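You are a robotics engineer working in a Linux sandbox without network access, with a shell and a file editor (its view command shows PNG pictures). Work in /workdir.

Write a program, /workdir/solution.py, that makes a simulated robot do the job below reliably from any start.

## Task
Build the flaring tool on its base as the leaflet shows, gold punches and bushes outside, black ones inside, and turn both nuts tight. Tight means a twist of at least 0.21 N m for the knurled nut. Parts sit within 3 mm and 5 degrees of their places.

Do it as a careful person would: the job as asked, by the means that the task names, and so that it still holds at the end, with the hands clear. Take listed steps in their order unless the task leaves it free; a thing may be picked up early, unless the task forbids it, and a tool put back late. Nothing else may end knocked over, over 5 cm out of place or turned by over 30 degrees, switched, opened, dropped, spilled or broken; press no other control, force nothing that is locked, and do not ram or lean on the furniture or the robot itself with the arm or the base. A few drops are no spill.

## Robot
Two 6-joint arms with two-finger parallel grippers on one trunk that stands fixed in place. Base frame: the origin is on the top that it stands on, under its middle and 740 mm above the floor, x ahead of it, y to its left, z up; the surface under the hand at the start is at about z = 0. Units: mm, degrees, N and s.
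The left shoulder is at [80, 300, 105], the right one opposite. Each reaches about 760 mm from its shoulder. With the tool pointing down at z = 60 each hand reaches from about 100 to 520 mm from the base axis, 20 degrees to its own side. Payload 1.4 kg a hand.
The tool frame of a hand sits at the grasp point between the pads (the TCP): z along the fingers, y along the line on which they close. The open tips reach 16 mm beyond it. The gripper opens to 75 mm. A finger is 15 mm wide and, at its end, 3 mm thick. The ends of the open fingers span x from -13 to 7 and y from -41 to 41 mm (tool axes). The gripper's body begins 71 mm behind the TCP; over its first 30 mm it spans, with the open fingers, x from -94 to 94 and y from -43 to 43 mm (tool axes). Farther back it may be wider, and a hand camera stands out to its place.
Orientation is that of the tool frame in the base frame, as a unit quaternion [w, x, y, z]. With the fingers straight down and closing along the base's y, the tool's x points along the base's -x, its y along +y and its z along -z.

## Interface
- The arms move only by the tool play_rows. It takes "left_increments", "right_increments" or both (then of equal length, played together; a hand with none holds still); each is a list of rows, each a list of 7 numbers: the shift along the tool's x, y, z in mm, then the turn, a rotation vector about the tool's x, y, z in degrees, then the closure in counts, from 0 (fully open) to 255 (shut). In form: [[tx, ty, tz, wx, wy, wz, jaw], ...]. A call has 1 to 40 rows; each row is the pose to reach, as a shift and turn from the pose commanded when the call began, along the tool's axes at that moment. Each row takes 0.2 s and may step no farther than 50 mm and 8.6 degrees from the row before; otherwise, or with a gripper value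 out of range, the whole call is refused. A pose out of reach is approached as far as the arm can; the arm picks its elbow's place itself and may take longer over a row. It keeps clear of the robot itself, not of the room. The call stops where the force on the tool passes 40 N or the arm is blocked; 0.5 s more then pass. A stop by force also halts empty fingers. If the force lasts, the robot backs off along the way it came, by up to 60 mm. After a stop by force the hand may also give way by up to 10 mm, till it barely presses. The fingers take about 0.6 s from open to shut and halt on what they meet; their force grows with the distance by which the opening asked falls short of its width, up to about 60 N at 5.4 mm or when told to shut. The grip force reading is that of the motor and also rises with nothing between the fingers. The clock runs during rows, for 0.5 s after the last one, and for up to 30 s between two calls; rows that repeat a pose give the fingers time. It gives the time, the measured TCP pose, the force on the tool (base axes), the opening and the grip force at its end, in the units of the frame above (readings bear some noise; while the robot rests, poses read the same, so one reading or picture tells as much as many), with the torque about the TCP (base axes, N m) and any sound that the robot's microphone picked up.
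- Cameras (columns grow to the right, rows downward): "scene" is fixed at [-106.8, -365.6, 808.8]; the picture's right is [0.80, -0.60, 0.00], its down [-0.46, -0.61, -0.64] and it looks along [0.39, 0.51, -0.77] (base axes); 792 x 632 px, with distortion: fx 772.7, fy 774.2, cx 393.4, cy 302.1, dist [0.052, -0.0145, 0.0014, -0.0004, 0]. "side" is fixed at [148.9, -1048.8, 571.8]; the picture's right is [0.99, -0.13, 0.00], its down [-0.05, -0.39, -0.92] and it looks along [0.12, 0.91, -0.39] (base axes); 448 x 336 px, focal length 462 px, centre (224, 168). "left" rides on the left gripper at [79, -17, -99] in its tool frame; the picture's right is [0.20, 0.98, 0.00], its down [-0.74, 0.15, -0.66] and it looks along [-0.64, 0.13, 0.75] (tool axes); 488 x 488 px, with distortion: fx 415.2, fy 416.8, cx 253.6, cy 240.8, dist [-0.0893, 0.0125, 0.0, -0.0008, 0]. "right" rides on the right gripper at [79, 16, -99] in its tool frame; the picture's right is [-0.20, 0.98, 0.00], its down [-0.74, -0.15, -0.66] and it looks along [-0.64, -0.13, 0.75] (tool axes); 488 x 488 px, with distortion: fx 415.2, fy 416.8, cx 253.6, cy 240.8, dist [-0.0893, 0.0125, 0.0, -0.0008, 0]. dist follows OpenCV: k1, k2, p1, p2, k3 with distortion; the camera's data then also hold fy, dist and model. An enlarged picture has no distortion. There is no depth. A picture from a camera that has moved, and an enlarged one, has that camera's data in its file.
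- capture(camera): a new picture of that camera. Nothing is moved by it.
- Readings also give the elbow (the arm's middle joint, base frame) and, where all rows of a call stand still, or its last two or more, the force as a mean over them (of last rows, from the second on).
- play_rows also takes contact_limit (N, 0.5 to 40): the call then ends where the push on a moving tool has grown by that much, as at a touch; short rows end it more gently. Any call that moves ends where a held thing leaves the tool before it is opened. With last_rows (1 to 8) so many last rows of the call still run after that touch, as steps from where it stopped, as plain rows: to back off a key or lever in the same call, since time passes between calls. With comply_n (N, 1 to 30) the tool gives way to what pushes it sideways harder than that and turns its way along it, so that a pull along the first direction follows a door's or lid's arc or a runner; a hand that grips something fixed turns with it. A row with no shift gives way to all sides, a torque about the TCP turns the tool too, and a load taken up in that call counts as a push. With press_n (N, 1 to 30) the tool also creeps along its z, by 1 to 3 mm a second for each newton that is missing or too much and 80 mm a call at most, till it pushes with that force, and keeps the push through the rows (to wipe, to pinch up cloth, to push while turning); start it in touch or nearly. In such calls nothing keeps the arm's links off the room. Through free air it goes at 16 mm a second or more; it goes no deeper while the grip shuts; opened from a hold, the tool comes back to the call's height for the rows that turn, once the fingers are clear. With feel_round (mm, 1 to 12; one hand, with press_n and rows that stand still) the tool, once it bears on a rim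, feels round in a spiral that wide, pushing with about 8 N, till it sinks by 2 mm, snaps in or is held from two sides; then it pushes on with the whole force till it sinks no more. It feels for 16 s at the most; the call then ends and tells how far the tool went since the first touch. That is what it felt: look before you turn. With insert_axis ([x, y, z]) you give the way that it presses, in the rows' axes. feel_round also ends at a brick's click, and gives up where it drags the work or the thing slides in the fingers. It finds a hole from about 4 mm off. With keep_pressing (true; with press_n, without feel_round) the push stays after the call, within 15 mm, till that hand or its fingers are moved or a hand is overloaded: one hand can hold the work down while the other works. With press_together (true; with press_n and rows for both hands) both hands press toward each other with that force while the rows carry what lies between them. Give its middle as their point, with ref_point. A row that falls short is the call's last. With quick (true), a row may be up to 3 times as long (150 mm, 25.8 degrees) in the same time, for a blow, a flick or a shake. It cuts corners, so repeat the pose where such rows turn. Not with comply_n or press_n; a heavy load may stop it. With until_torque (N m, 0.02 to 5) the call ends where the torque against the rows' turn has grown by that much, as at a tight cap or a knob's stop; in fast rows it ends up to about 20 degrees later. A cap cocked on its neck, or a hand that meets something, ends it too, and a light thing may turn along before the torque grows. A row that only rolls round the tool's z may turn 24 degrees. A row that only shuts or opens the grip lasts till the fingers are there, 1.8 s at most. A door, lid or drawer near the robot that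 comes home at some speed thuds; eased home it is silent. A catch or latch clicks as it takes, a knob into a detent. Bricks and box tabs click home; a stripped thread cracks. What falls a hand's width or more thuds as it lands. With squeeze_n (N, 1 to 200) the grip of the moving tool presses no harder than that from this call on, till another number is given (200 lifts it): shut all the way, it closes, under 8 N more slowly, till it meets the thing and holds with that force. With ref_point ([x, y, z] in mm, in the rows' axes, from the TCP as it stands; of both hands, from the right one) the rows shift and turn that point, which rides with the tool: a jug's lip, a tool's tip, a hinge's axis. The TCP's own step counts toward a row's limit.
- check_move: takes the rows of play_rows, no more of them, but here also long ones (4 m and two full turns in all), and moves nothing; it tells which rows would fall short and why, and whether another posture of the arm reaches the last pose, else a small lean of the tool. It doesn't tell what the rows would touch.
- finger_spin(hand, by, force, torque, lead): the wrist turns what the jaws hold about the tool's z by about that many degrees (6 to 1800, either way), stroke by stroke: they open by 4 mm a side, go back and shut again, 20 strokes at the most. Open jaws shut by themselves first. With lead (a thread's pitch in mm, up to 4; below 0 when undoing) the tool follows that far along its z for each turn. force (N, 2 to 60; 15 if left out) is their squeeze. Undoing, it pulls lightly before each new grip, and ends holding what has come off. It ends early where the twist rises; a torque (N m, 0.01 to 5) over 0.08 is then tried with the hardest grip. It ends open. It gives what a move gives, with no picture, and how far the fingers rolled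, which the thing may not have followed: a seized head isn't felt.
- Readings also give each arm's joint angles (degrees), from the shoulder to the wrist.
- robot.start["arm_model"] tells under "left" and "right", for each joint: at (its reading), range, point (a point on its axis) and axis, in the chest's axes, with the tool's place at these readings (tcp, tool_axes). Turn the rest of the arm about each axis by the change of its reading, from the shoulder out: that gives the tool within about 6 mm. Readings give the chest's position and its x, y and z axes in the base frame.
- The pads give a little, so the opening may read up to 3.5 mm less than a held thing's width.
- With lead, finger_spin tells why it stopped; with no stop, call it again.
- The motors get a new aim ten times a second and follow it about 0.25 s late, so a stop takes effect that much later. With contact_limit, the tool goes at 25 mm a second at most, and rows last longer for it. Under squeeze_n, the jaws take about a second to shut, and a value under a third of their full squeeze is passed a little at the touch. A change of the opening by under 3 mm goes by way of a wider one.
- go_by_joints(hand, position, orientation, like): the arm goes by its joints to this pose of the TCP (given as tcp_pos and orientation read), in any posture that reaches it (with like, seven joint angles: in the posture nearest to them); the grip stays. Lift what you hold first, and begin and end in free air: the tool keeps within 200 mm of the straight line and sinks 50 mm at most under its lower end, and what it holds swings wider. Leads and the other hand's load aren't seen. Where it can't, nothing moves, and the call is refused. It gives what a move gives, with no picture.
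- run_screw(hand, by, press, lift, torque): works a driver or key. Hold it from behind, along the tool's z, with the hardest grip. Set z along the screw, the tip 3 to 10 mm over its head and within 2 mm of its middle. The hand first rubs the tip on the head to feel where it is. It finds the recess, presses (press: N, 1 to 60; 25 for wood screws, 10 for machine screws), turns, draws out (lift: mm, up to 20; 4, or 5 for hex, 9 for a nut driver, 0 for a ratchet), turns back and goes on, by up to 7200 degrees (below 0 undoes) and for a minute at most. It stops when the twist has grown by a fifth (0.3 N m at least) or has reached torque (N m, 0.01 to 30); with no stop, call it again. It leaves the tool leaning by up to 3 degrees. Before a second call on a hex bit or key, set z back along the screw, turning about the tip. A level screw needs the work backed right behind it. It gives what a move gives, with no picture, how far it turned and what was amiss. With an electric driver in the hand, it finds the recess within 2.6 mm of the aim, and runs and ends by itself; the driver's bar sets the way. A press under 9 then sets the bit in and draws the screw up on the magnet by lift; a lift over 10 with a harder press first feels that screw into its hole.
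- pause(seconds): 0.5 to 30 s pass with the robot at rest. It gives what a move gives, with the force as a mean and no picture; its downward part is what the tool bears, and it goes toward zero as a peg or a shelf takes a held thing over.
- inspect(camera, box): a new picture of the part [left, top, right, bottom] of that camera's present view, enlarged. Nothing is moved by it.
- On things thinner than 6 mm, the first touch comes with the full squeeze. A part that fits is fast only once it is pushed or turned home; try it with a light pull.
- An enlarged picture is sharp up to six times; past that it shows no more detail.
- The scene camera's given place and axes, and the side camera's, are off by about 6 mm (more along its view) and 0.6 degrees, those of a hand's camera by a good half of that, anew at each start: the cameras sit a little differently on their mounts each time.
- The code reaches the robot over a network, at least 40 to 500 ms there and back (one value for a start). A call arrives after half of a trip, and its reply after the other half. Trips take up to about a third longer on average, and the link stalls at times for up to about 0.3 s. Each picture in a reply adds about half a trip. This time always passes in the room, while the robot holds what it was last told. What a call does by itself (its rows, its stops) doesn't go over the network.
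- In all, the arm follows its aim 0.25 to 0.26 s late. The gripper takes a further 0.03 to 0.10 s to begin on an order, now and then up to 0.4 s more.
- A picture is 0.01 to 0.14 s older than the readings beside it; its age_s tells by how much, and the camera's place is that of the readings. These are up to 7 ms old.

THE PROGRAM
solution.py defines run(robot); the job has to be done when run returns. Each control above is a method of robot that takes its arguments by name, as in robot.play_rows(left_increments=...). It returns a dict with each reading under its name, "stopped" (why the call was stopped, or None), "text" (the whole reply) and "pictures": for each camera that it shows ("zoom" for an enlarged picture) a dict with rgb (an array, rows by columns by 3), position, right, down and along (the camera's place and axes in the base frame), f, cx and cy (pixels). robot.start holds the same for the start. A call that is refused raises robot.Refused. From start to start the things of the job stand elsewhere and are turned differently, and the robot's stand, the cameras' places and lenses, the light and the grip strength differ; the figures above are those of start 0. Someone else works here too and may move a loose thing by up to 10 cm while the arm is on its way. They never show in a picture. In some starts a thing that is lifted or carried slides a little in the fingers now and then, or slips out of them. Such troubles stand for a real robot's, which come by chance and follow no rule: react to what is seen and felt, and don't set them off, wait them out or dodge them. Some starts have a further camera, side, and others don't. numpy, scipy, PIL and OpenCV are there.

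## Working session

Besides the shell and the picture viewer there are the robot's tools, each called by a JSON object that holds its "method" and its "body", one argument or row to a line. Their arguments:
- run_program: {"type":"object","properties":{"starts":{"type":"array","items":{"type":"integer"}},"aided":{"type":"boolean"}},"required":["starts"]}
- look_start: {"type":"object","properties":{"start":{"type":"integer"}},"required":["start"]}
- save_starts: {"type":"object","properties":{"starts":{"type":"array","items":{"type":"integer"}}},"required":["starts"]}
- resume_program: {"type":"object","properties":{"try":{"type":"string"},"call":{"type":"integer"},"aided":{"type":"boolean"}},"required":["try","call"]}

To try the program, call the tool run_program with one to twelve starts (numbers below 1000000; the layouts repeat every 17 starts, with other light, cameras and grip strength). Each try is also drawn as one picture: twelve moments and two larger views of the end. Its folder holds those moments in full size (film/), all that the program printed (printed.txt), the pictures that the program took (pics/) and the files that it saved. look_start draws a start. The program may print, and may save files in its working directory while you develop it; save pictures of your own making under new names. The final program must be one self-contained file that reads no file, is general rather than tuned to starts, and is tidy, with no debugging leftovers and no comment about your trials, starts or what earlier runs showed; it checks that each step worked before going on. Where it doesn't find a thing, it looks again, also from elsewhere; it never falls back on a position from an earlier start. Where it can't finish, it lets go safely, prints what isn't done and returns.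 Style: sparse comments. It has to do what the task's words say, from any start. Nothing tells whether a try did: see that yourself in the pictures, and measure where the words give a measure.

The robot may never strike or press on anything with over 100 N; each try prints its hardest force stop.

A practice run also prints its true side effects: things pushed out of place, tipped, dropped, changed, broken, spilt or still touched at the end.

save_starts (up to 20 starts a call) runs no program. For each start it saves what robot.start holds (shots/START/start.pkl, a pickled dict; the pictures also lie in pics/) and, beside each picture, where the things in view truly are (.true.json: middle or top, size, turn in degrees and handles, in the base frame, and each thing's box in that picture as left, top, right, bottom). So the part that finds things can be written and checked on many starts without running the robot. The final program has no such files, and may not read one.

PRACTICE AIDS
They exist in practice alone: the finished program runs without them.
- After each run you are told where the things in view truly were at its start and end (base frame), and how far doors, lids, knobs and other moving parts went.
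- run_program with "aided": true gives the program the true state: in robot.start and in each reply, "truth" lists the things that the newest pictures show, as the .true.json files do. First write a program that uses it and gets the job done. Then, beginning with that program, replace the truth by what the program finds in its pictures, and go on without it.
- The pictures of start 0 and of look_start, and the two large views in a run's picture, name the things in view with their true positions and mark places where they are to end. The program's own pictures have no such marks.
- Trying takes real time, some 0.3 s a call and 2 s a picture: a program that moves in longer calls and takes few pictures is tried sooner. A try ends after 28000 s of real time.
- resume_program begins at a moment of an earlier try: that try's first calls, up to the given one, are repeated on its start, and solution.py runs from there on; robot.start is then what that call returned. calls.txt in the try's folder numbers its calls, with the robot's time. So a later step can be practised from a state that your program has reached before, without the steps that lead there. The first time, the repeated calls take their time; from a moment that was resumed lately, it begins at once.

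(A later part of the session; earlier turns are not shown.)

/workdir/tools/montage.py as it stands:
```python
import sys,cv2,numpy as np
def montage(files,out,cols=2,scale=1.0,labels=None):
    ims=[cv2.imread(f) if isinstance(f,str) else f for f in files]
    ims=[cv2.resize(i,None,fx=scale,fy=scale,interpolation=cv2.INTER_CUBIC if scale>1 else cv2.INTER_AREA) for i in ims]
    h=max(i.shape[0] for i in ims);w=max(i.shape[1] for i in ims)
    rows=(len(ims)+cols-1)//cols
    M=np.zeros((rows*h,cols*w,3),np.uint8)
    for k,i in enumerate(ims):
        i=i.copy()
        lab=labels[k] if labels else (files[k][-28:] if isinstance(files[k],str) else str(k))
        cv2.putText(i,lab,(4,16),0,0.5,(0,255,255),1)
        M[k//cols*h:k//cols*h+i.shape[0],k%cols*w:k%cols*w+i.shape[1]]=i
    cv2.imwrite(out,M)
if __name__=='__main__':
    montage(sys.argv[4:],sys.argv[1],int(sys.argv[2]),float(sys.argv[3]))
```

```bash
cd /workdir; grep -n -A28 "== nut" runs/031_start57/log.txt | head -80 | cut -c1-330
```

```text
570:1250  921 == nut left [422.6 244.3  43. ] seat 2 [ 0. -0.  7.  0. 10.  0.]
571-1257  929    fit#680 nut           sup 0.79 sc 0.39 n 314 [ 1.4  0.5  0.1 -0.  -0.2  0. ] [0.2 0.1 0.3]
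572-1259  930    fit#682 nut           sup 0.80 sc 0.41 n 466 [-0.3  0.4 -0.3  0.  -0.   0. ] [0.2 0.  0.2]
573-1262  933   at [-0.3  0.2  0.6 -0.1 -0.3 -0.2]
574-1266  935   grip 30.4
575-1268  937    STOP play_rows 687 stopped in row 7 (left hand): the held thing left the tool; the commanded pose is now the measured one
576-1268  937    TEXT 687 left joints allow a turn about the tool's z of: [110.0, -130.0] | stopped in row 7 (left hand): the held thing left the tool; the commanded pose is now the measured one [8.2, 21.9, 0.0, 84.2, 64.5, 89.1, -7.4] [-41.8, -36.0, 0.0, 115.7, 73.4, 88.2, 6.4]
577-1268  937 SETBACK the nut did not come up
578-1321  972    fit#719 base          sup 0.83 sc 0.49 n 294 [ 1.3  0.6 -0.1  0.   0.  -0. ] [0.5 0.7 1. ]
579-1321  972    fit#719 board         sup 0.93 sc 0.49 n 257 [-0.  -0.2  0.2  0.  -0.   0.1] [0.7 1.  1. ]
580-1326  977    fit#722 base          sup 0.84 sc 0.43 n 922 [-0.4  1.8 -0.2  0.  -0.   0.1] [0.1 0.3 0.4]
581-1326  977    fit#722 nut           sup 0.27 sc 0.15 n 67 [ -0.  -0. -24.   0.  -0.   0.] [0.2 0.3 0.7]
582-1330  981    fit#724 base          sup 0.82 sc 0.42 n 1047 [ 1.9  0.2 -0.4 -0.2  0.1  0.1] [0.3 0.1 0.3]
583-1330  981    fit#724 nut           sup 0.16 sc 0.10 n 68 [ -0.    0.  -23.6  -0.   -0.    0. ] [0.3 0.3 1. ]
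584-1336  988    fit#726 base          sup 0.77 sc 0.41 n 798 [ 0.1  0.4 -0.1 -0.2 -0.1  0. ] [0.2 0.2 0.4]
585-1337  988    fit#726 nut           sup 0.32 sc 0.16 n 70 [  0.   -0.  -24.1   0.    0.   -0. ] [0.3 0.3 0.7]
586-1344  998    fit#729 base          sup 0.84 sc 0.44 n 523 [ 1.8 -0.7 -0.7  0.   0.1  0.1] [0.5 0.3 0.5]
587-1344  998    fit#729 nut           sup 0.27 sc 0.12 n 81 [ -0.    0.  -16.6  -0.   -0.    0. ] [0.3 0.3 0.7]
588-1349 1003    fit#731 base          sup 0.82 sc 0.41 n 821 [ 0.2 -2.2  0.2 -0.1 -0.1 -0.1] [0.2 0.4 0.5]
589-1349 1003    fit#731 nut           sup 0.24 sc 0.15 n 71 [  0.    0.  -23.6  -0.    0.   -0. ] [0.3 0.3 0.7]
590-1356 1010    fit#733 base          sup 0.89 sc 0.50 n 243 [ 0.8 -0.9 -0.2 -0.3 -0.1  0.1] [0.4 0.5 0.6]
591-1356 1010    fit#733 nut           sup 0.16 sc 0.08 n 113 [ -0.   -0.  -10.9   0.   -0.    0. ] [0.3 0.3 0.7]
592-1356 1010    fit#694 nut           sup 0.54 sc 0.26 n 114 [-0.4  0.2 -0.   0.4 -0.2 -0.7] [0.7 0.8 1. ]
593-1356 1010    fit#694 nut           sup 0.49 sc 0.27 n 106 [-0.4  0.6  0.  -0.  -0.   0. ] [0.6 0.8 1. ]
594-1356 1010    fit#694 nut           sup 0.54 sc 0.29 n 122 [-0.9 -0.3 -0.1  0.8 -0.5 -3.1] [0.6 0.8 1. ]
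595-1356 1010    fit#694 nut           sup 0.38 sc 0.20 n 122 [ 3.1 -3.  -0.   0.   0.1  0. ] [0.7 0.8 1. ]
596-1356 1010    fit#694 black bush    sup 0.43 sc 0.22 n 76 [ 4.  -0.3  0.1 -0.   0.   0.6] [0.7 0.9 1. ]
597-1356 1010    fit#694 black bush    sup 0.49 sc 0.25 n 75 [-3.5  3.3  0.  -0.1 -0.  -1.6] [0.8 0.9 1. ]
598-1356 1010    fit#694 black bush    sup 0.32 sc 0.15 n 71 [ 8.6  0.7  0.3  0.3  0.1 -2.3] [0.8 1.1 1. ]
--
667:1371 1021 == nut left [424.5 400.3  43. ] seat 3 [  0.   0.   7.  -0. -10.  -0.]
668-1377 1029    fit#739 nut           sup 0.62 sc 0.33 n 447 [ 0.8  1.2  0.2 -0.1 -0.1 -0. ] [0.1 0.1 0.3]
669-1379 1030    fit#741 nut           sup 0.71 sc 0.38 n 455 [-0.1 -0.7 -0.4 -0.1 -0.  -0. ] [0.1 0.1 0.2]
670-1385 1036   at [-0.2  0.6  0.2 -0.2  0.1 -0.1]
671-1388 1039   grip 30.8
672-1391 1041    fit#750 nut           sup 0.75 sc 0.42 n 433 [ 0.2 -0.1 -0.2 -0.2  0.2 -0. ] [0.1 0.1 0.1]
673-1391 1041   place 4.519073229348615 0.0 [ -50.     8.4   97.5   71.6    9.7 -105.6]
674-1400 1048    fit#752 nut           sup 0.79 sc 0.43 n 430 [ 0.2 -0.  -0.3 -0.2  0.4 -0. ] [0.1 0.1 0.2]
675-1402 1048    fit#753 base          sup 0.84 sc 0.48 n 424 [-0.1 -1.  -0.5 -0.2 -0.1 -0. ] [0.1 0.2 0.5]
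676-1406 1050    fit#756 base          sup 0.86 sc 0.50 n 398 [ 0.1 -0.8 -0.5 -0.1 -0.2 -0.1] [0.1 0.2 0.6]
677-1409 1053   at gate 6 1.0 [0.3 0.3] [ 0.  -0.2  0.2 -0.4  0.1  0.3]
678-1413 1054   push 0 -1.5 0.6 [-0.6  0.5] [5.1, -2.0, 7.2]
679-1416 1055   push 0 -1.5 0.6 [-0.6  0.5] [4.1, -2.9, 7.8]
680-1423 1059    fit#765 base          sup 0.85 sc 0.48 n 487 [ 0.8 -0.2 -0.4 -0.1 -0.2  0.1] [0.1 0.2 0.4]
681-1423 1059    fit#765 nut           sup 0.81 sc 0.46 n 152 [-0.   0.1  0.4 -0.1 -0.  -0. ] [0.1 0.2 0.6]
682-1423 1059 checkpoint 765
683:1423 1059 == nut left [427.5 260.7  50.6] seat 5 [ -0.   0.   3.   0. -60.   0.]
684-1428 1063    fit#767 nut           sup 0.20 sc 0.10 n 314 [ 0.4  0.4  0.4 -0.3  0.1  0.6] [0.1 0.4 0.4]
685-1428 1063 SETBACK the nut is not where it was
686-1481 1098    fit#798 base          sup 0.88 sc 0.51 n 311 [ 1.4  0.6 -0.1  0.   0.   0. ] [0.5 0.7 1. ]
687-1481 1098    fit#798 board         sup 0.95 sc 0.47 n 226 [-0.1 -0.2  0.2  0.  -0.   0.1] [0.7 1.  1. ]
688-1486 1104    fit#802 base          sup 0.86 sc 0.44 n 521 [ 1.9 -0.5 -0.7 -0.   0.1  0.1] [0.5 0.3 0.5]
689-1486 1104    fit#802 nut           sup 0.25 sc 0.13 n 81 [ -0.    0.  -16.3  -0.   -0.    0. ] [0.3 0.3 0.7]
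690-1491 1109    fit#804 base          sup 0.82 sc 0.43 n 878 [ 0.2 -2.   0.3 -0.2 -0.1 -0.1] [0.2 0.3 0.4]
691-1491 1109    fit#804 nut           sup 0.20 sc 0.09 n 69 [  0.    0.  -20.5  -0.    0.   -0. ] [0.3 0.3 1. ]
692-1496 1116    fit#806 base          sup 0.88 sc 0.52 n 244 [ 0.5 -0.9 -0.1 -0.2 -0.1  0.1] [0.4 0.5 0.6]
693-1496 1116    fit#806 nut           sup 0.17 sc 0.08 n 113 [ -0.    0.  -10.5   0.   -0.    0. ] [0.3 0.3 0.7]
694-1496 1116    fit#773 nut           sup 0.59 sc 0.30 n 122 [-1.  -0.6 -0.1  0.9 -0.6 -2.7] [0.6 0.8 1. ]
695-1496 1116    fit#773 nut           sup 0.48 sc 0.26 n 114 [-0.5 -0.  -0.   0.3 -0.2 -0.7] [0.7 0.9 1. ]
696-1497 1116    fit#773 nut           sup 0.49 sc 0.26 n 106 [-0.5  0.4  0.  -0.  -0.   0. ] [0.6 0.9 1. ]
697-1497 1116    fit#773 nut           sup 0.40 sc 0.20 n 122 [-0.6 -0.5 -0.   0.  -0.  -0. ] [0.7 0.8 1. ]
698-1497 1116    fit#773 black bush    sup 0.44 sc 0.21 n 71 [ 4.4  2.1  0.2  0.1  0.7 -3.1] [0.8 1.  1. ]
699-1497 1116    fit#773 black bush    sup 0.27 sc 0.17 n 74 [ 1.4  1.2  0.1 -0.2  0.3 -1.2] [0.9 0.9 1. ]
700-1497 1116    fit#773 black bush    sup 0.47 sc 0.21 n 72 [ 3.5  0.3  0.1  0.   0.2 -0.3] [0.7 1.  1. ]
701-1497 1116    fit#773 black bush    sup 0.40 sc 0.19 n 76 [-1.9  3.   0.1 -0.6 -0.   0.8] [0.8 0.9 1. ]
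702-1497 1116    fit#773 black bush    sup 0.44 sc 0.22 n 73 [-4.  -4.8 -0.4  0.1 -0.  -0. ] [0.8 0.9 1. ]
703-1497 1116    fit#773 black punch   sup 0.49 sc 0.21 n 71 [-1.  -0.5 -0.1 -0.4 -0.1  5.2] [0.8 1.  1. ]
704-1497 1116    fit#773 black punch   sup 0.49 sc 0.16 n 70 [-1.7 -4.7 -0.3  0.6  0.1 -2.2] [0.8 1.1 1. ]
705-1497 1116    fit#773 black punch   sup 0.41 sc 0.21 n 44 [-3.6 -2.5 -0.2  0.1 -0.1  0. ] [0.9 1.  1. ]
706-1497 1116       pin nut [424.7 255.5  50.5] 1.03 tilt 89 57
707-1498 1116    fit#776 black punch   sup 0.27 sc 0.14 n 84 [ 4.8 -1.8  0.1  0.   0.4  2.3] [0.8 0.3 1. ]
708-1498 1116    fit#776 black punch   sup 0.27 sc 0.13 n 98 [ 1.7  1.4  0.  -0.1  0.   6.6] [0.6 0.3 1. ]
709-1498 1116    fit#777 nut           sup 0.51 sc 0.27 n 113 [-0.5  0.1 -0.   0.1 -0.1 -0.8] [0.7 0.9 1. ]
710-1498 1116    fit#777 nut           sup 0.49 sc 0.27 n 106 [-0.4  0.6  0.  -0.  -0.   0. ] [0.6 0.8 1. ]
711-1498 1116    fit#777 nut           sup 0.57 sc 0.30 n 122 [-0.9 -0.4 -0.1  0.7 -0.4 -3.1] [0.6 0.8 1. ]
--
772:1508 1125 == nut left [427.  260.5  43. ] seat 3 [ 0.  0.  7.  0.  5. -0.]
773-1513 1130    fit#810 nut           sup 0.29 sc 0.13 n 315 [ 2.3  0.5  0.6 -0.1 -0.1  0. ] [0.3 0.1 0.5]
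774-1513 1130 SETBACK the nut is not where it was
775-1564 1165    fit#841 base          sup 0.87 sc 0.50 n 340 [ 1.3  0.6 -0.  -0.   0.   0. ] [0.5 0.7 1. ]
```

```bash
cd /workdir; tail -120 runs/031_start58/log.txt | cut -c1-330
```

```text
1529 1152    fit#857 base          sup 0.78 sc 0.42 n 710 [-1.4 -1.   0.3  0.  -0.1 -0.3] [0.1 0.1 0.3]
1532 1154   at gate 30 1.2 [-0.2  0.2] [ 0.  -0.   0.2  0.1  0.1  0.7]
1534 1156   push 0 21 20.8 [0.5 0.3] [0.0, -0.2, 2.9]
1536 1157    fit#863 base          sup 0.79 sc 0.41 n 712 [-1.3 -1.1  0.2 -0.2 -0.2 -0.2] [0.1 0.1 0.3]
1539 1159   at gate 18 1.1 [0.1 0.6] [ 0.  -0.   0.1  0.2  0.5  0.2]
1543 1161   push 0 9 12.8 [-0.4  0. ] [0.8, 0.6, 2.6]
1548 1162   push 0 8.5 12.1 [-0.1 -0.5] [-0.8, 1.3, 1.8]
1559 1164   push 1.3 8.5 10.4 [-0.1 -0.2] [2.2, 0.8, -0.9]
1563 1168    fit#873 base          sup 0.79 sc 0.41 n 675 [-0.9 -0.7  0.3 -0.  -0.1 -0.3] [0.1 0.1 0.3]
1563 1168    fit#873 gold punch    sup 0.65 sc 0.37 n 59 [ 0.  -0.   0.3  0.   0.   0. ] [0.2 0.3 1.4]
1567 1173    fit#875 base          sup 0.77 sc 0.39 n 883 [-1.4 -0.6 -0.3  0.1  0.2 -0.3] [0.3 0.2 0.3]
1567 1173    fit#875 gold punch    sup 0.89 sc 0.42 n 48 [-0.  -0.   0.6  0.  -0.  -0. ] [0.3 0.2 0.5]
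1567 1173 checkpoint 875
1576 1173 == black punch left [489.4 224.5   4.9] [230.  -75.    2.5] 8 [  0.   0.  11.   0. 100.  -0.]
1583 1184    fit#877 black punch   sup 0.61 sc 0.33 n 243 [ 0.8  1.4 -0.5 -0.2  0.3  0.1] [0.4 0.2 0.5]
1583 1184   colour black punch [np.float64(0.0), np.float64(0.9)]
1585 1185    fit#879 black punch   sup 0.66 sc 0.37 n 337 [ 0.4  0.7 -0.3  0.  -0.   0. ] [0.4 0.2 0.4]
1587 1188   at [-0.4 -0.3 -0.9  0.1 -0.1 -0.2]
1589 1191   grip 10.5
1592 1193    fit#885 black punch   sup 0.63 sc 0.39 n 305 [ 1.   0.6 -0.   0.2  2.8  1.1] [0.3 0.1 0.5]
1593 1193    fit#885 black punch   sup 0.64 sc 0.39 n 305 [ 0.9  0.6 -0.   0.2  3.1  1.1] [0.4 0.1 0.6]
1600 1198    fit#887 black punch   sup 0.63 sc 0.39 n 304 [-0.3 -0.1  0.4 -0.1 -0.1 -0.5] [0.3 0.1 0.5]
1601 1198    fit#887 black punch   sup 0.62 sc 0.37 n 308 [ 0.2 -0.   0.9 -0.  -3.3 -0. ] [0.4 0.1 0.6]
1612 1207    fit#893 black punch   sup 0.80 sc 0.42 n 186 [ 0.3 -0.2 -0.1  0.  -0.3  0.2] [0.5 0.1 0.6]
1612 1207 checkpoint 893
1614 1207 == black punch right [251.7 -76.    4.8] seat 3 [ 0.  0. 11.  0. 70. -0.]
1621 1217    fit#896 black punch   sup 0.58 sc 0.34 n 236 [-7.7 -1.1  0.1 -0.   0.1  0.3] [0.1 0.1 0.5]
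1621 1217   colour black punch [np.float64(0.0), np.float64(0.95)]
1623 1219    fit#898 black punch   sup 0.60 sc 0.34 n 344 [-0.8  0.8  0.2 -0.  -0.   0.1] [0.1 0.1 0.4]
1626 1222   at [-0.4  0.  -0.3  0.2 -0.1 -0.3]
1628 1224   grip 10.5
1631 1226    fit#904 black punch   sup 0.71 sc 0.40 n 295 [ 0.2  0.1  0.3 -0.1 -0.3  0.2] [0.2 0.1 0.3]
1631 1226   place 13.957457037836015 3.0 [ 44.4  -1.  135.8  -6.6 -57.1 -33.5]
1639 1232    fit#906 black punch   sup 0.64 sc 0.34 n 296 [ 0.1 -0.1 -0.1 -0.1 -0.1  0.2] [0.2 0.1 0.3]
1640 1232    fit#906 black punch   sup 0.62 sc 0.34 n 296 [ 0.1 -0.1 -0.1 -0.1 -0.   0.3] [0.2 0.1 0.4]
1641 1232    fit#907 base          sup 0.72 sc 0.41 n 470 [-2.6  2.3  2.3 -0.1 -0.   0.4] [0.2 0.3 0.1]
1645 1234    fit#910 base          sup 0.81 sc 0.45 n 482 [-4.   2.4  2.2 -0.1 -0.  -0. ] [0.2 0.3 0.1]
1648 1237   at gate 30 0.9 [-0.1  0.2] [ 0.1 -0.3  0.4 -0.9  0.4  0.7]
1649 1238   push 0 21 20.8 [0.4 0.1] [0.2, -0.4, 2.6]
1651 1239    fit#916 base          sup 0.66 sc 0.34 n 500 [-3.1  2.   2.7 -0.1  0.1 -0. ] [0.1 0.3 0.1]
1654 1242   at gate 18 3.0 [0.4 0.5] [ 0.1 -0.1 -0.2  0.3  0.3 -0.1]
1659 1243   push 0 9 15.1 [-1.4  1.2] [-0.2, -4.9, 6.0]
1674 1246   push 1.3 9 15.2 [-1.6  1.5] [1.8, -6.2, 4.6]
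1689 1249   push 2.6 9 14.3 [-1.8  0.2] [3.9, -2.0, 5.9]
1694 1250   place 14.081813335507537 3.0 [ 44.5  -1.1 135.9  -6.7 -56.9 -33.6]
1696 1252    fit#925 black punch   sup 0.61 sc 0.35 n 299 [ 0.1 -0.1 -0.1  0.   0.5 -0.1] [0.2 0.1 0.3]
1697 1252    fit#925 black punch   sup 0.65 sc 0.37 n 298 [ 0.1 -0.1 -0.2  0.   0.6 -0.1] [0.2 0.1 0.3]
1699 1252    fit#926 base          sup 0.76 sc 0.42 n 486 [-2.1  2.2  2.5 -0.1 -0.   0.6] [0.2 0.4 0.1]
1702 1255    fit#929 base          sup 0.76 sc 0.42 n 496 [-3.6  2.9  2.2 -0.1  0.   0.6] [0.2 0.4 0.1]
1705 1257   at gate 30 2.0 [-0.1  0.6] [-0.1  0.   0.3 -0.7 -0.2  0.4]
1707 1259   push 0 21 21.4 [ 1.  -1.6] [-0.9, -0.6, 2.4]
1708 1259    fit#935 base          sup 0.64 sc 0.34 n 500 [-2.7  1.9  2.2 -0.1  0.1  0. ] [0.1 0.3 0.1]
1712 1262   at gate 18 0.8 [-0.8  0.3] [ 0.1  0.   0.1 -1.   0.2  0.4]
1716 1263   push 0 9 15.6 [-1.4  1.3] [-1.6, -8.4, 9.2]
1731 1266   push 1.3 9 15.7 [-1.9  1.4] [3.8, -5.5, 6.2]
1745 1269   push 2.6 9 15.1 [-1.8  1.1] [4.2, -6.5, 7.1]
1749 1271   place 14.230969684030843 3.0 [ 44.4  -1.1 136.3  -7.8 -57.4 -33.1]
1752 1272    fit#944 black punch   sup 0.66 sc 0.37 n 295 [-0.  -0.  -0.   0.   0.5 -0.1] [0.2 0.1 0.3]
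1753 1272    fit#944 black punch   sup 0.67 sc 0.37 n 295 [-0.  -0.  -0.   0.   0.6 -0.1] [0.2 0.1 0.4]
1754 1272    fit#945 base          sup 0.73 sc 0.41 n 487 [-2.3  2.1  2.6 -0.1 -0.   0.7] [0.2 0.4 0.1]
1757 1275    fit#948 base          sup 0.74 sc 0.42 n 491 [-3.5  2.9  2.2 -0.   0.1  0.7] [0.2 0.4 0.1]
1760 1277   at gate 30 1.4 [0.1 0.1] [ 0.1 -0.3  0.6 -0.7  0.   0.5]
1761 1279   push 0 21 20.3 [-1.9 -1.4] [-0.6, -0.5, 2.0]
1763 1279    fit#954 base          sup 0.57 sc 0.31 n 602 [-3.6  2.5  2.1 -0.2  0.1  0.6] [0.1 0.3 0.1]
1766 1282   at gate 18 1.3 [0.2 0.2] [ 0.1  0.1  0.  -0.6  0.3  0.4]
1772 1284    STOP play_rows 958 stopped in row 4 (right hand): the force on the tool changed by as much as was asked; the commanded pose now lies on the row's line, as far along as the tool got
1772 1284   push 0 9 17.5 [-0.3  0.5] [0.7, -4.2, 0.9]
1788 1287   push 1.3 9 15.5 [-1.2  2.1] [-1.6, -12.1, 7.9]
1803 1290   push 2.6 9 16.0 [-1.9  3. ] [3.2, -5.5, 7.1]
1808 1291   place 14.372229924641264 3.0 [ 44.2  -1.  136.7  -8.8 -57.8 -32.6]
1811 1293    fit#963 black punch   sup 0.66 sc 0.41 n 284 [-1.  -0.2  0.1  0.1  2.  -0.4] [0.3 0.1 0.4]
1811 1293    fit#963 black punch   sup 0.71 sc 0.39 n 297 [ 0.  -0.  -1.3  0.   5.9 -0.1] [0.3 0.1 0.5]
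1812 1293    fit#964 base          sup 0.71 sc 0.40 n 481 [-2.4  2.2  2.4 -0.1  0.   0.7] [0.2 0.4 0.1]
1815 1295    fit#967 base          sup 0.64 sc 0.36 n 402 [-2.3  2.3  2.1 -0.1 -0.1  0.5] [0.2 0.4 0.1]
1821 1298   at gate 30 0.2 [-0.   0.1] [-0.6  0.2  0.2 -0.6 -1.5  0.4]
1829 1299   push 0 21 22.6 [-0.7  0.1] [-1.1, 1.0, 2.7]
1834 1300    fit#973 base          sup 0.72 sc 0.38 n 594 [-2.3  1.3  2.2 -0.1  0.1  0.3] [0.1 0.2 0.1]
1847 1303   at gate 18 3.8 [-1.   0.5] [-0.7  0.1  0.3  0.  -0.4  0.6]
1855 1304   push 0 9 14.0 [-1.1  1.3] [0.5, 2.2, 4.9]
1867 1307   push 1.3 9 11.0 [-1.2  1.4] [-1.8, 5.9, -0.5]
1873 1308   push 0 1.5 5.9 [-1.3  1.3] [-1.5, 2.9, 4.2]
1886 1311   push 1.3 1.5 4.8 [-1.2  1.2] [-3.4, 0.0, 4.0]
1904 1315    fit#984 base          sup 0.71 sc 0.41 n 359 [-0.8  1.   2.8 -0.  -0.1 -0.1] [0.2 0.3 0.1]
1904 1315    fit#984 black punch   sup 0.66 sc 0.46 n 63 [-0.   0.   0.3 -0.  -0.   0. ] [0.2 0.3 0.1]
1904 1315 checkpoint 984
1912 1315 == gold punch left [135.8 375.9   4.9] [230.  -75.    2.5] 20 [   0.    0.   13.   -0. -100.    0.]
1925 1332    fit#987 gold punch    sup 0.78 sc 0.34 n 179 [ 0.   1.2 -0.2  0.1 -0.3 -0.7] [0.2 0.1 0.6]
1925 1332   colour gold punch [np.float64(0.94), np.float64(0.0)]
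1926 1333    fit#989 gold punch    sup 0.83 sc 0.39 n 298 [-0.   0.1 -0.2  0.  -0.3  0.1] [0.2 0.1 0.5]
1930 1339   at [ 0.8 -2.9  0.   0.6 -0.2 -0.6]
1933 1341   grip 10.5
1934 1342    TEXT 997 left hand out of reach, approached as far as the arm can: row 3 (row 3: the arm would meet the robot's body; short by 8.0 mm and 0.0 degrees) | left joints allow a turn about the tool's z of: [0.0, 0.0] [-38.7, -2.1, 0.0, 138.1, 70.2, 89.7, -35.4] [-39.6, -37.8, 0.0, 115.7, 71.8, 90.9, 2.5]
1934 1342 SETBACK the gold punch did not come up
1937 1344    TEXT 999 left hand out of reach, approached as far as the arm can: row 1 (row 1: the arm would meet the robot's body; short by 4.0 mm and 0.0 degrees) | left joints allow a turn about the tool's z of: [0.0, 0.0] [-38.6, -2.3, 0.0, 138.0, 70.4, 89.6, -35.4] [-39.6, -37.8, 0.0, 115.7, 71.8, 90.9, 2.5]
1937 1344    fit#1000 gold punch    sup 0.86 sc 0.50 n 199 [ 3.2  0.2  0.6  0.1 -5.1 -0.6] [0.3 0.1 0.3]
1940 1344 SETBACK no free path for the left arm
1945 1349    TEXT 1002 left hand out of reach, approached as far as the arm can: row 1 (row 1: the arm would meet the robot's body; short by 4.0 mm and 0.0 degrees) | left joints allow a turn about the tool's z of: [0.0, 0.0] [-38.6, -2.3, 0.0, 138.0, 70.4, 89.6, -35.4] [-39.6, -37.8, 0.0, 115.7, 71.8, 90.9, 2.5]
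1945 1349    fit#1003 gold punch    sup 0.92 sc 0.51 n 194 [-0.1 -0.   0.1 -0.  -0.1  0. ] [0.3 0.1 0.4]
1947 1349 SETBACK no free path for the left arm
1950 1352    TEXT 1005 left hand out of reach, approached as far as the arm can: row 1 (row 1: the arm would meet the robot's body; short by 4.0 mm and 0.0 degrees) | left joints allow a turn about the tool's z of: [0.0, 0.0] [-38.6, -2.3, 0.0, 138.0, 70.4, 89.6, -35.4] [-39.6, -37.8, 0.0, 115.7, 71.8, 90.9, 2.5]
1951 1352    fit#1006 gold punch    sup 0.88 sc 0.50 n 194 [-0.  -0.   0.  -0.  -0.   0.1] [0.3 0.1 0.4]
1953 1352 SETBACK no free path for the left arm
1957 1356    TEXT 1008 left hand out of reach, approached as far as the arm can: row 1 (row 1: the arm would meet the robot's body; short by 5.0 mm and 0.0 degrees) | left joints allow a turn about the tool's z of: [0.0, 0.0] [-38.6, -2.3, 0.0, 137.9, 70.4, 89.6, -35.4] [-39.6, -37.8, 0.0, 115.7, 71.8, 90.9, 2.5]
1958 1356    fit#1009 gold punch    sup 0.87 sc 0.50 n 194 [-0.  -0.  -0.  -0.  -0.   0.1] [0.3 0.1 0.4]
1959 1356 SETBACK no free path for the left arm
1963 1360    TEXT 1011 left hand out of reach, approached as far as the arm can: row 1 (row 1: the arm would meet the robot's body; short by 4.0 mm and 0.0 degrees) | left joints allow a turn about the tool's z of: [0.0, 0.0] [-38.6, -2.3, 0.0, 137.9, 70.4, 89.6, -35.4] [-39.6, -37.8, 0.0, 115.7, 71.8, 90.9, 2.6]
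1964 1360    fit#1012 gold punch    sup 0.90 sc 0.50 n 193 [-0.  -0.   0.  -0.  -0.   0.1] [0.3 0.1 0.4]
1965 1360 SETBACK no free path for the left arm
1968 1364    TEXT 1014 left hand out of reach, approached as far as the arm can: row 1 (row 1: the arm would meet the robot's body; short by 4.0 mm and 0.0 degrees) | left joints allow a turn about the tool's z of: [0.0, 0.0] [-38.6, -2.3, 0.0, 137.9, 70.4, 89.6, -35.4] [-39.6, -37.8, 0.0, 115.7, 71.8, 90.9, 2.6]
1969 1364    fit#1015 gold punch    sup 0.91 sc 0.50 n 193 [-0.  0.  0. -0. -0.  0.] [0.3 0.1 0.4]
1970 1364 SETBACK no free path for the left arm
1973 1367    TEXT 1017 left hand out of reach, approached as far as the arm can: row 1 (row 1: the arm would meet the robot's body; short by 4.0 mm and 0.0 degrees) | left joints allow a turn about the tool's z of: [0.0, 0.0] [-38.6, -2.3, 0.0, 137.9, 70.5, 89.6, -35.4] [-39.6, -37.8, 0.0, 115.7, 71.8, 90.9, 2.6]
1974 1367    fit#1018 gold punch    sup 0.89 sc 0.52 n 192 [-0.  -0.   0.  -0.   0.   0.1] [0.3 0.1 0.4]
1976 1367 SETBACK no free path for the left arm
1981 1371    TEXT 1020 left hand out of reach, approached as far as the arm can: row 1 (row 1: the arm would meet the robot's body; short by 4.0 mm and 0.0 degrees) | left joints allow a turn about the tool's z of: [0.0, 0.0] [-38.6, -2.3, 0.0, 137.9, 70.5, 89.6, -35.4] [-39.6, -37.8, 0.0, 115.7, 71.9, 90.9, 2.6]
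1981 1371    fit#1021 gold punch    sup 0.89 sc 0.51 n 191 [ 0. -0. -0. -0.  0.  0.] [0.3 0.1 0.4]
1983 1371 SETBACK no free path for the left arm
1986 1375    TEXT 1023 left hand out of reach, approached as far as the arm can: row 1 (row 1: the arm would meet the robot's body; short by 5.0 mm and 0.0 degrees) | left joints allow a turn about the tool's z of: [0.0, 0.0] [-38.6, -2.3, 0.0, 137.9, 70.5, 89.6, -35.4] [-39.6, -37.8, 0.0, 115.7, 71.9, 90.9, 2.6]
1986 1375    fit#1024 gold punch    sup 0.91 sc 0.52 n 191 [ 0. -0. -0. -0. -0.  0.] [0.3 0.1 0.4]
1994 1378 calls 1025
```

```bash
cd /workdir; ls runs/031_start57/fits | tr '\n' ' ' | cut -c1-3000 | tail -c 1200; python3 tools/montage.py viz/m.png 3 0.6 runs/031_start57/fits/0682.jpg runs/031_start57/fits/0767.jpg runs/031_start57/fits/0810.jpg runs/031_start58/fits/0989.jpg runs/031_start58/fits/1000.jpg runs/031_start58/fits/0916.jpg
```

```text
325.jpg 0325.pkl 0331.jpg 0331.pkl 0333.jpg 0333.pkl 0334.jpg 0334.pkl 0337.jpg 0337.pkl 0344.jpg 0344.pkl 0353.jpg 0353.pkl 0355.jpg 0355.pkl 0357.jpg 0357.pkl 0359.jpg 0359.pkl 0365.jpg 0365.pkl 0367.jpg 0367.pkl 0368.jpg 0368.pkl 0371.jpg 0371.pkl 0378.jpg 0378.pkl 0389.jpg 0389.pkl 0391.jpg 0391.pkl 0393.jpg 0393.pkl 0395.jpg 0395.pkl 0397.jpg 0397.pkl 0405.jpg 0405.pkl 0407.jpg 0407.pkl 0408.jpg 0408.pkl 0411.jpg 0411.pkl 0418.jpg 0418.pkl 0427.jpg 0427.pkl 0430.jpg 0430.pkl 0432.jpg 0432.pkl 0434.jpg 0434.pkl 0436.jpg 0436.pkl 0443.jpg 0443.pkl 0445.jpg 0445.pkl 0446.jpg 0446.pkl 0448.jpg 0448.pkl 0455.jpg 0455.pkl 0464.jpg 0464.pkl 0467.jpg 0467.pkl 0469.jpg 0469.pkl 0476.jpg 0476.pkl 0478.jpg 0478.pkl 0479.jpg 0479.pkl 0482.jpg 0482.pkl 0488.jpg 0488.pkl 0497.jpg 0497.pkl 0498.jpg 0498.pkl 0501.jpg 0501.pkl 0507.jpg 0507.pkl 0516.jpg 0516.pkl 0517.jpg 0517.pkl 0520.jpg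 0520.pkl 0526.jpg 0526.pkl 0535.jpg 0535.pkl 0537.jpg 0537.pkl 0540.jpg 0540.pkl 0542.jpg 0542.pkl 0549.jpg 0549.pkl 0551.jpg 0551.pkl 0552.jpg 0552.pkl 0555.jpg 0555.pkl 0561.jpg 0561.pkl 0570.jpg 0570.pkl 0572.jpg 0572.pkl 0574.jpg 0574.pkl 0576.jpg 0576.pkl 0584.jpg 0584.pkl 0586.jpg 0586.pkl 0587.jpg 058
```

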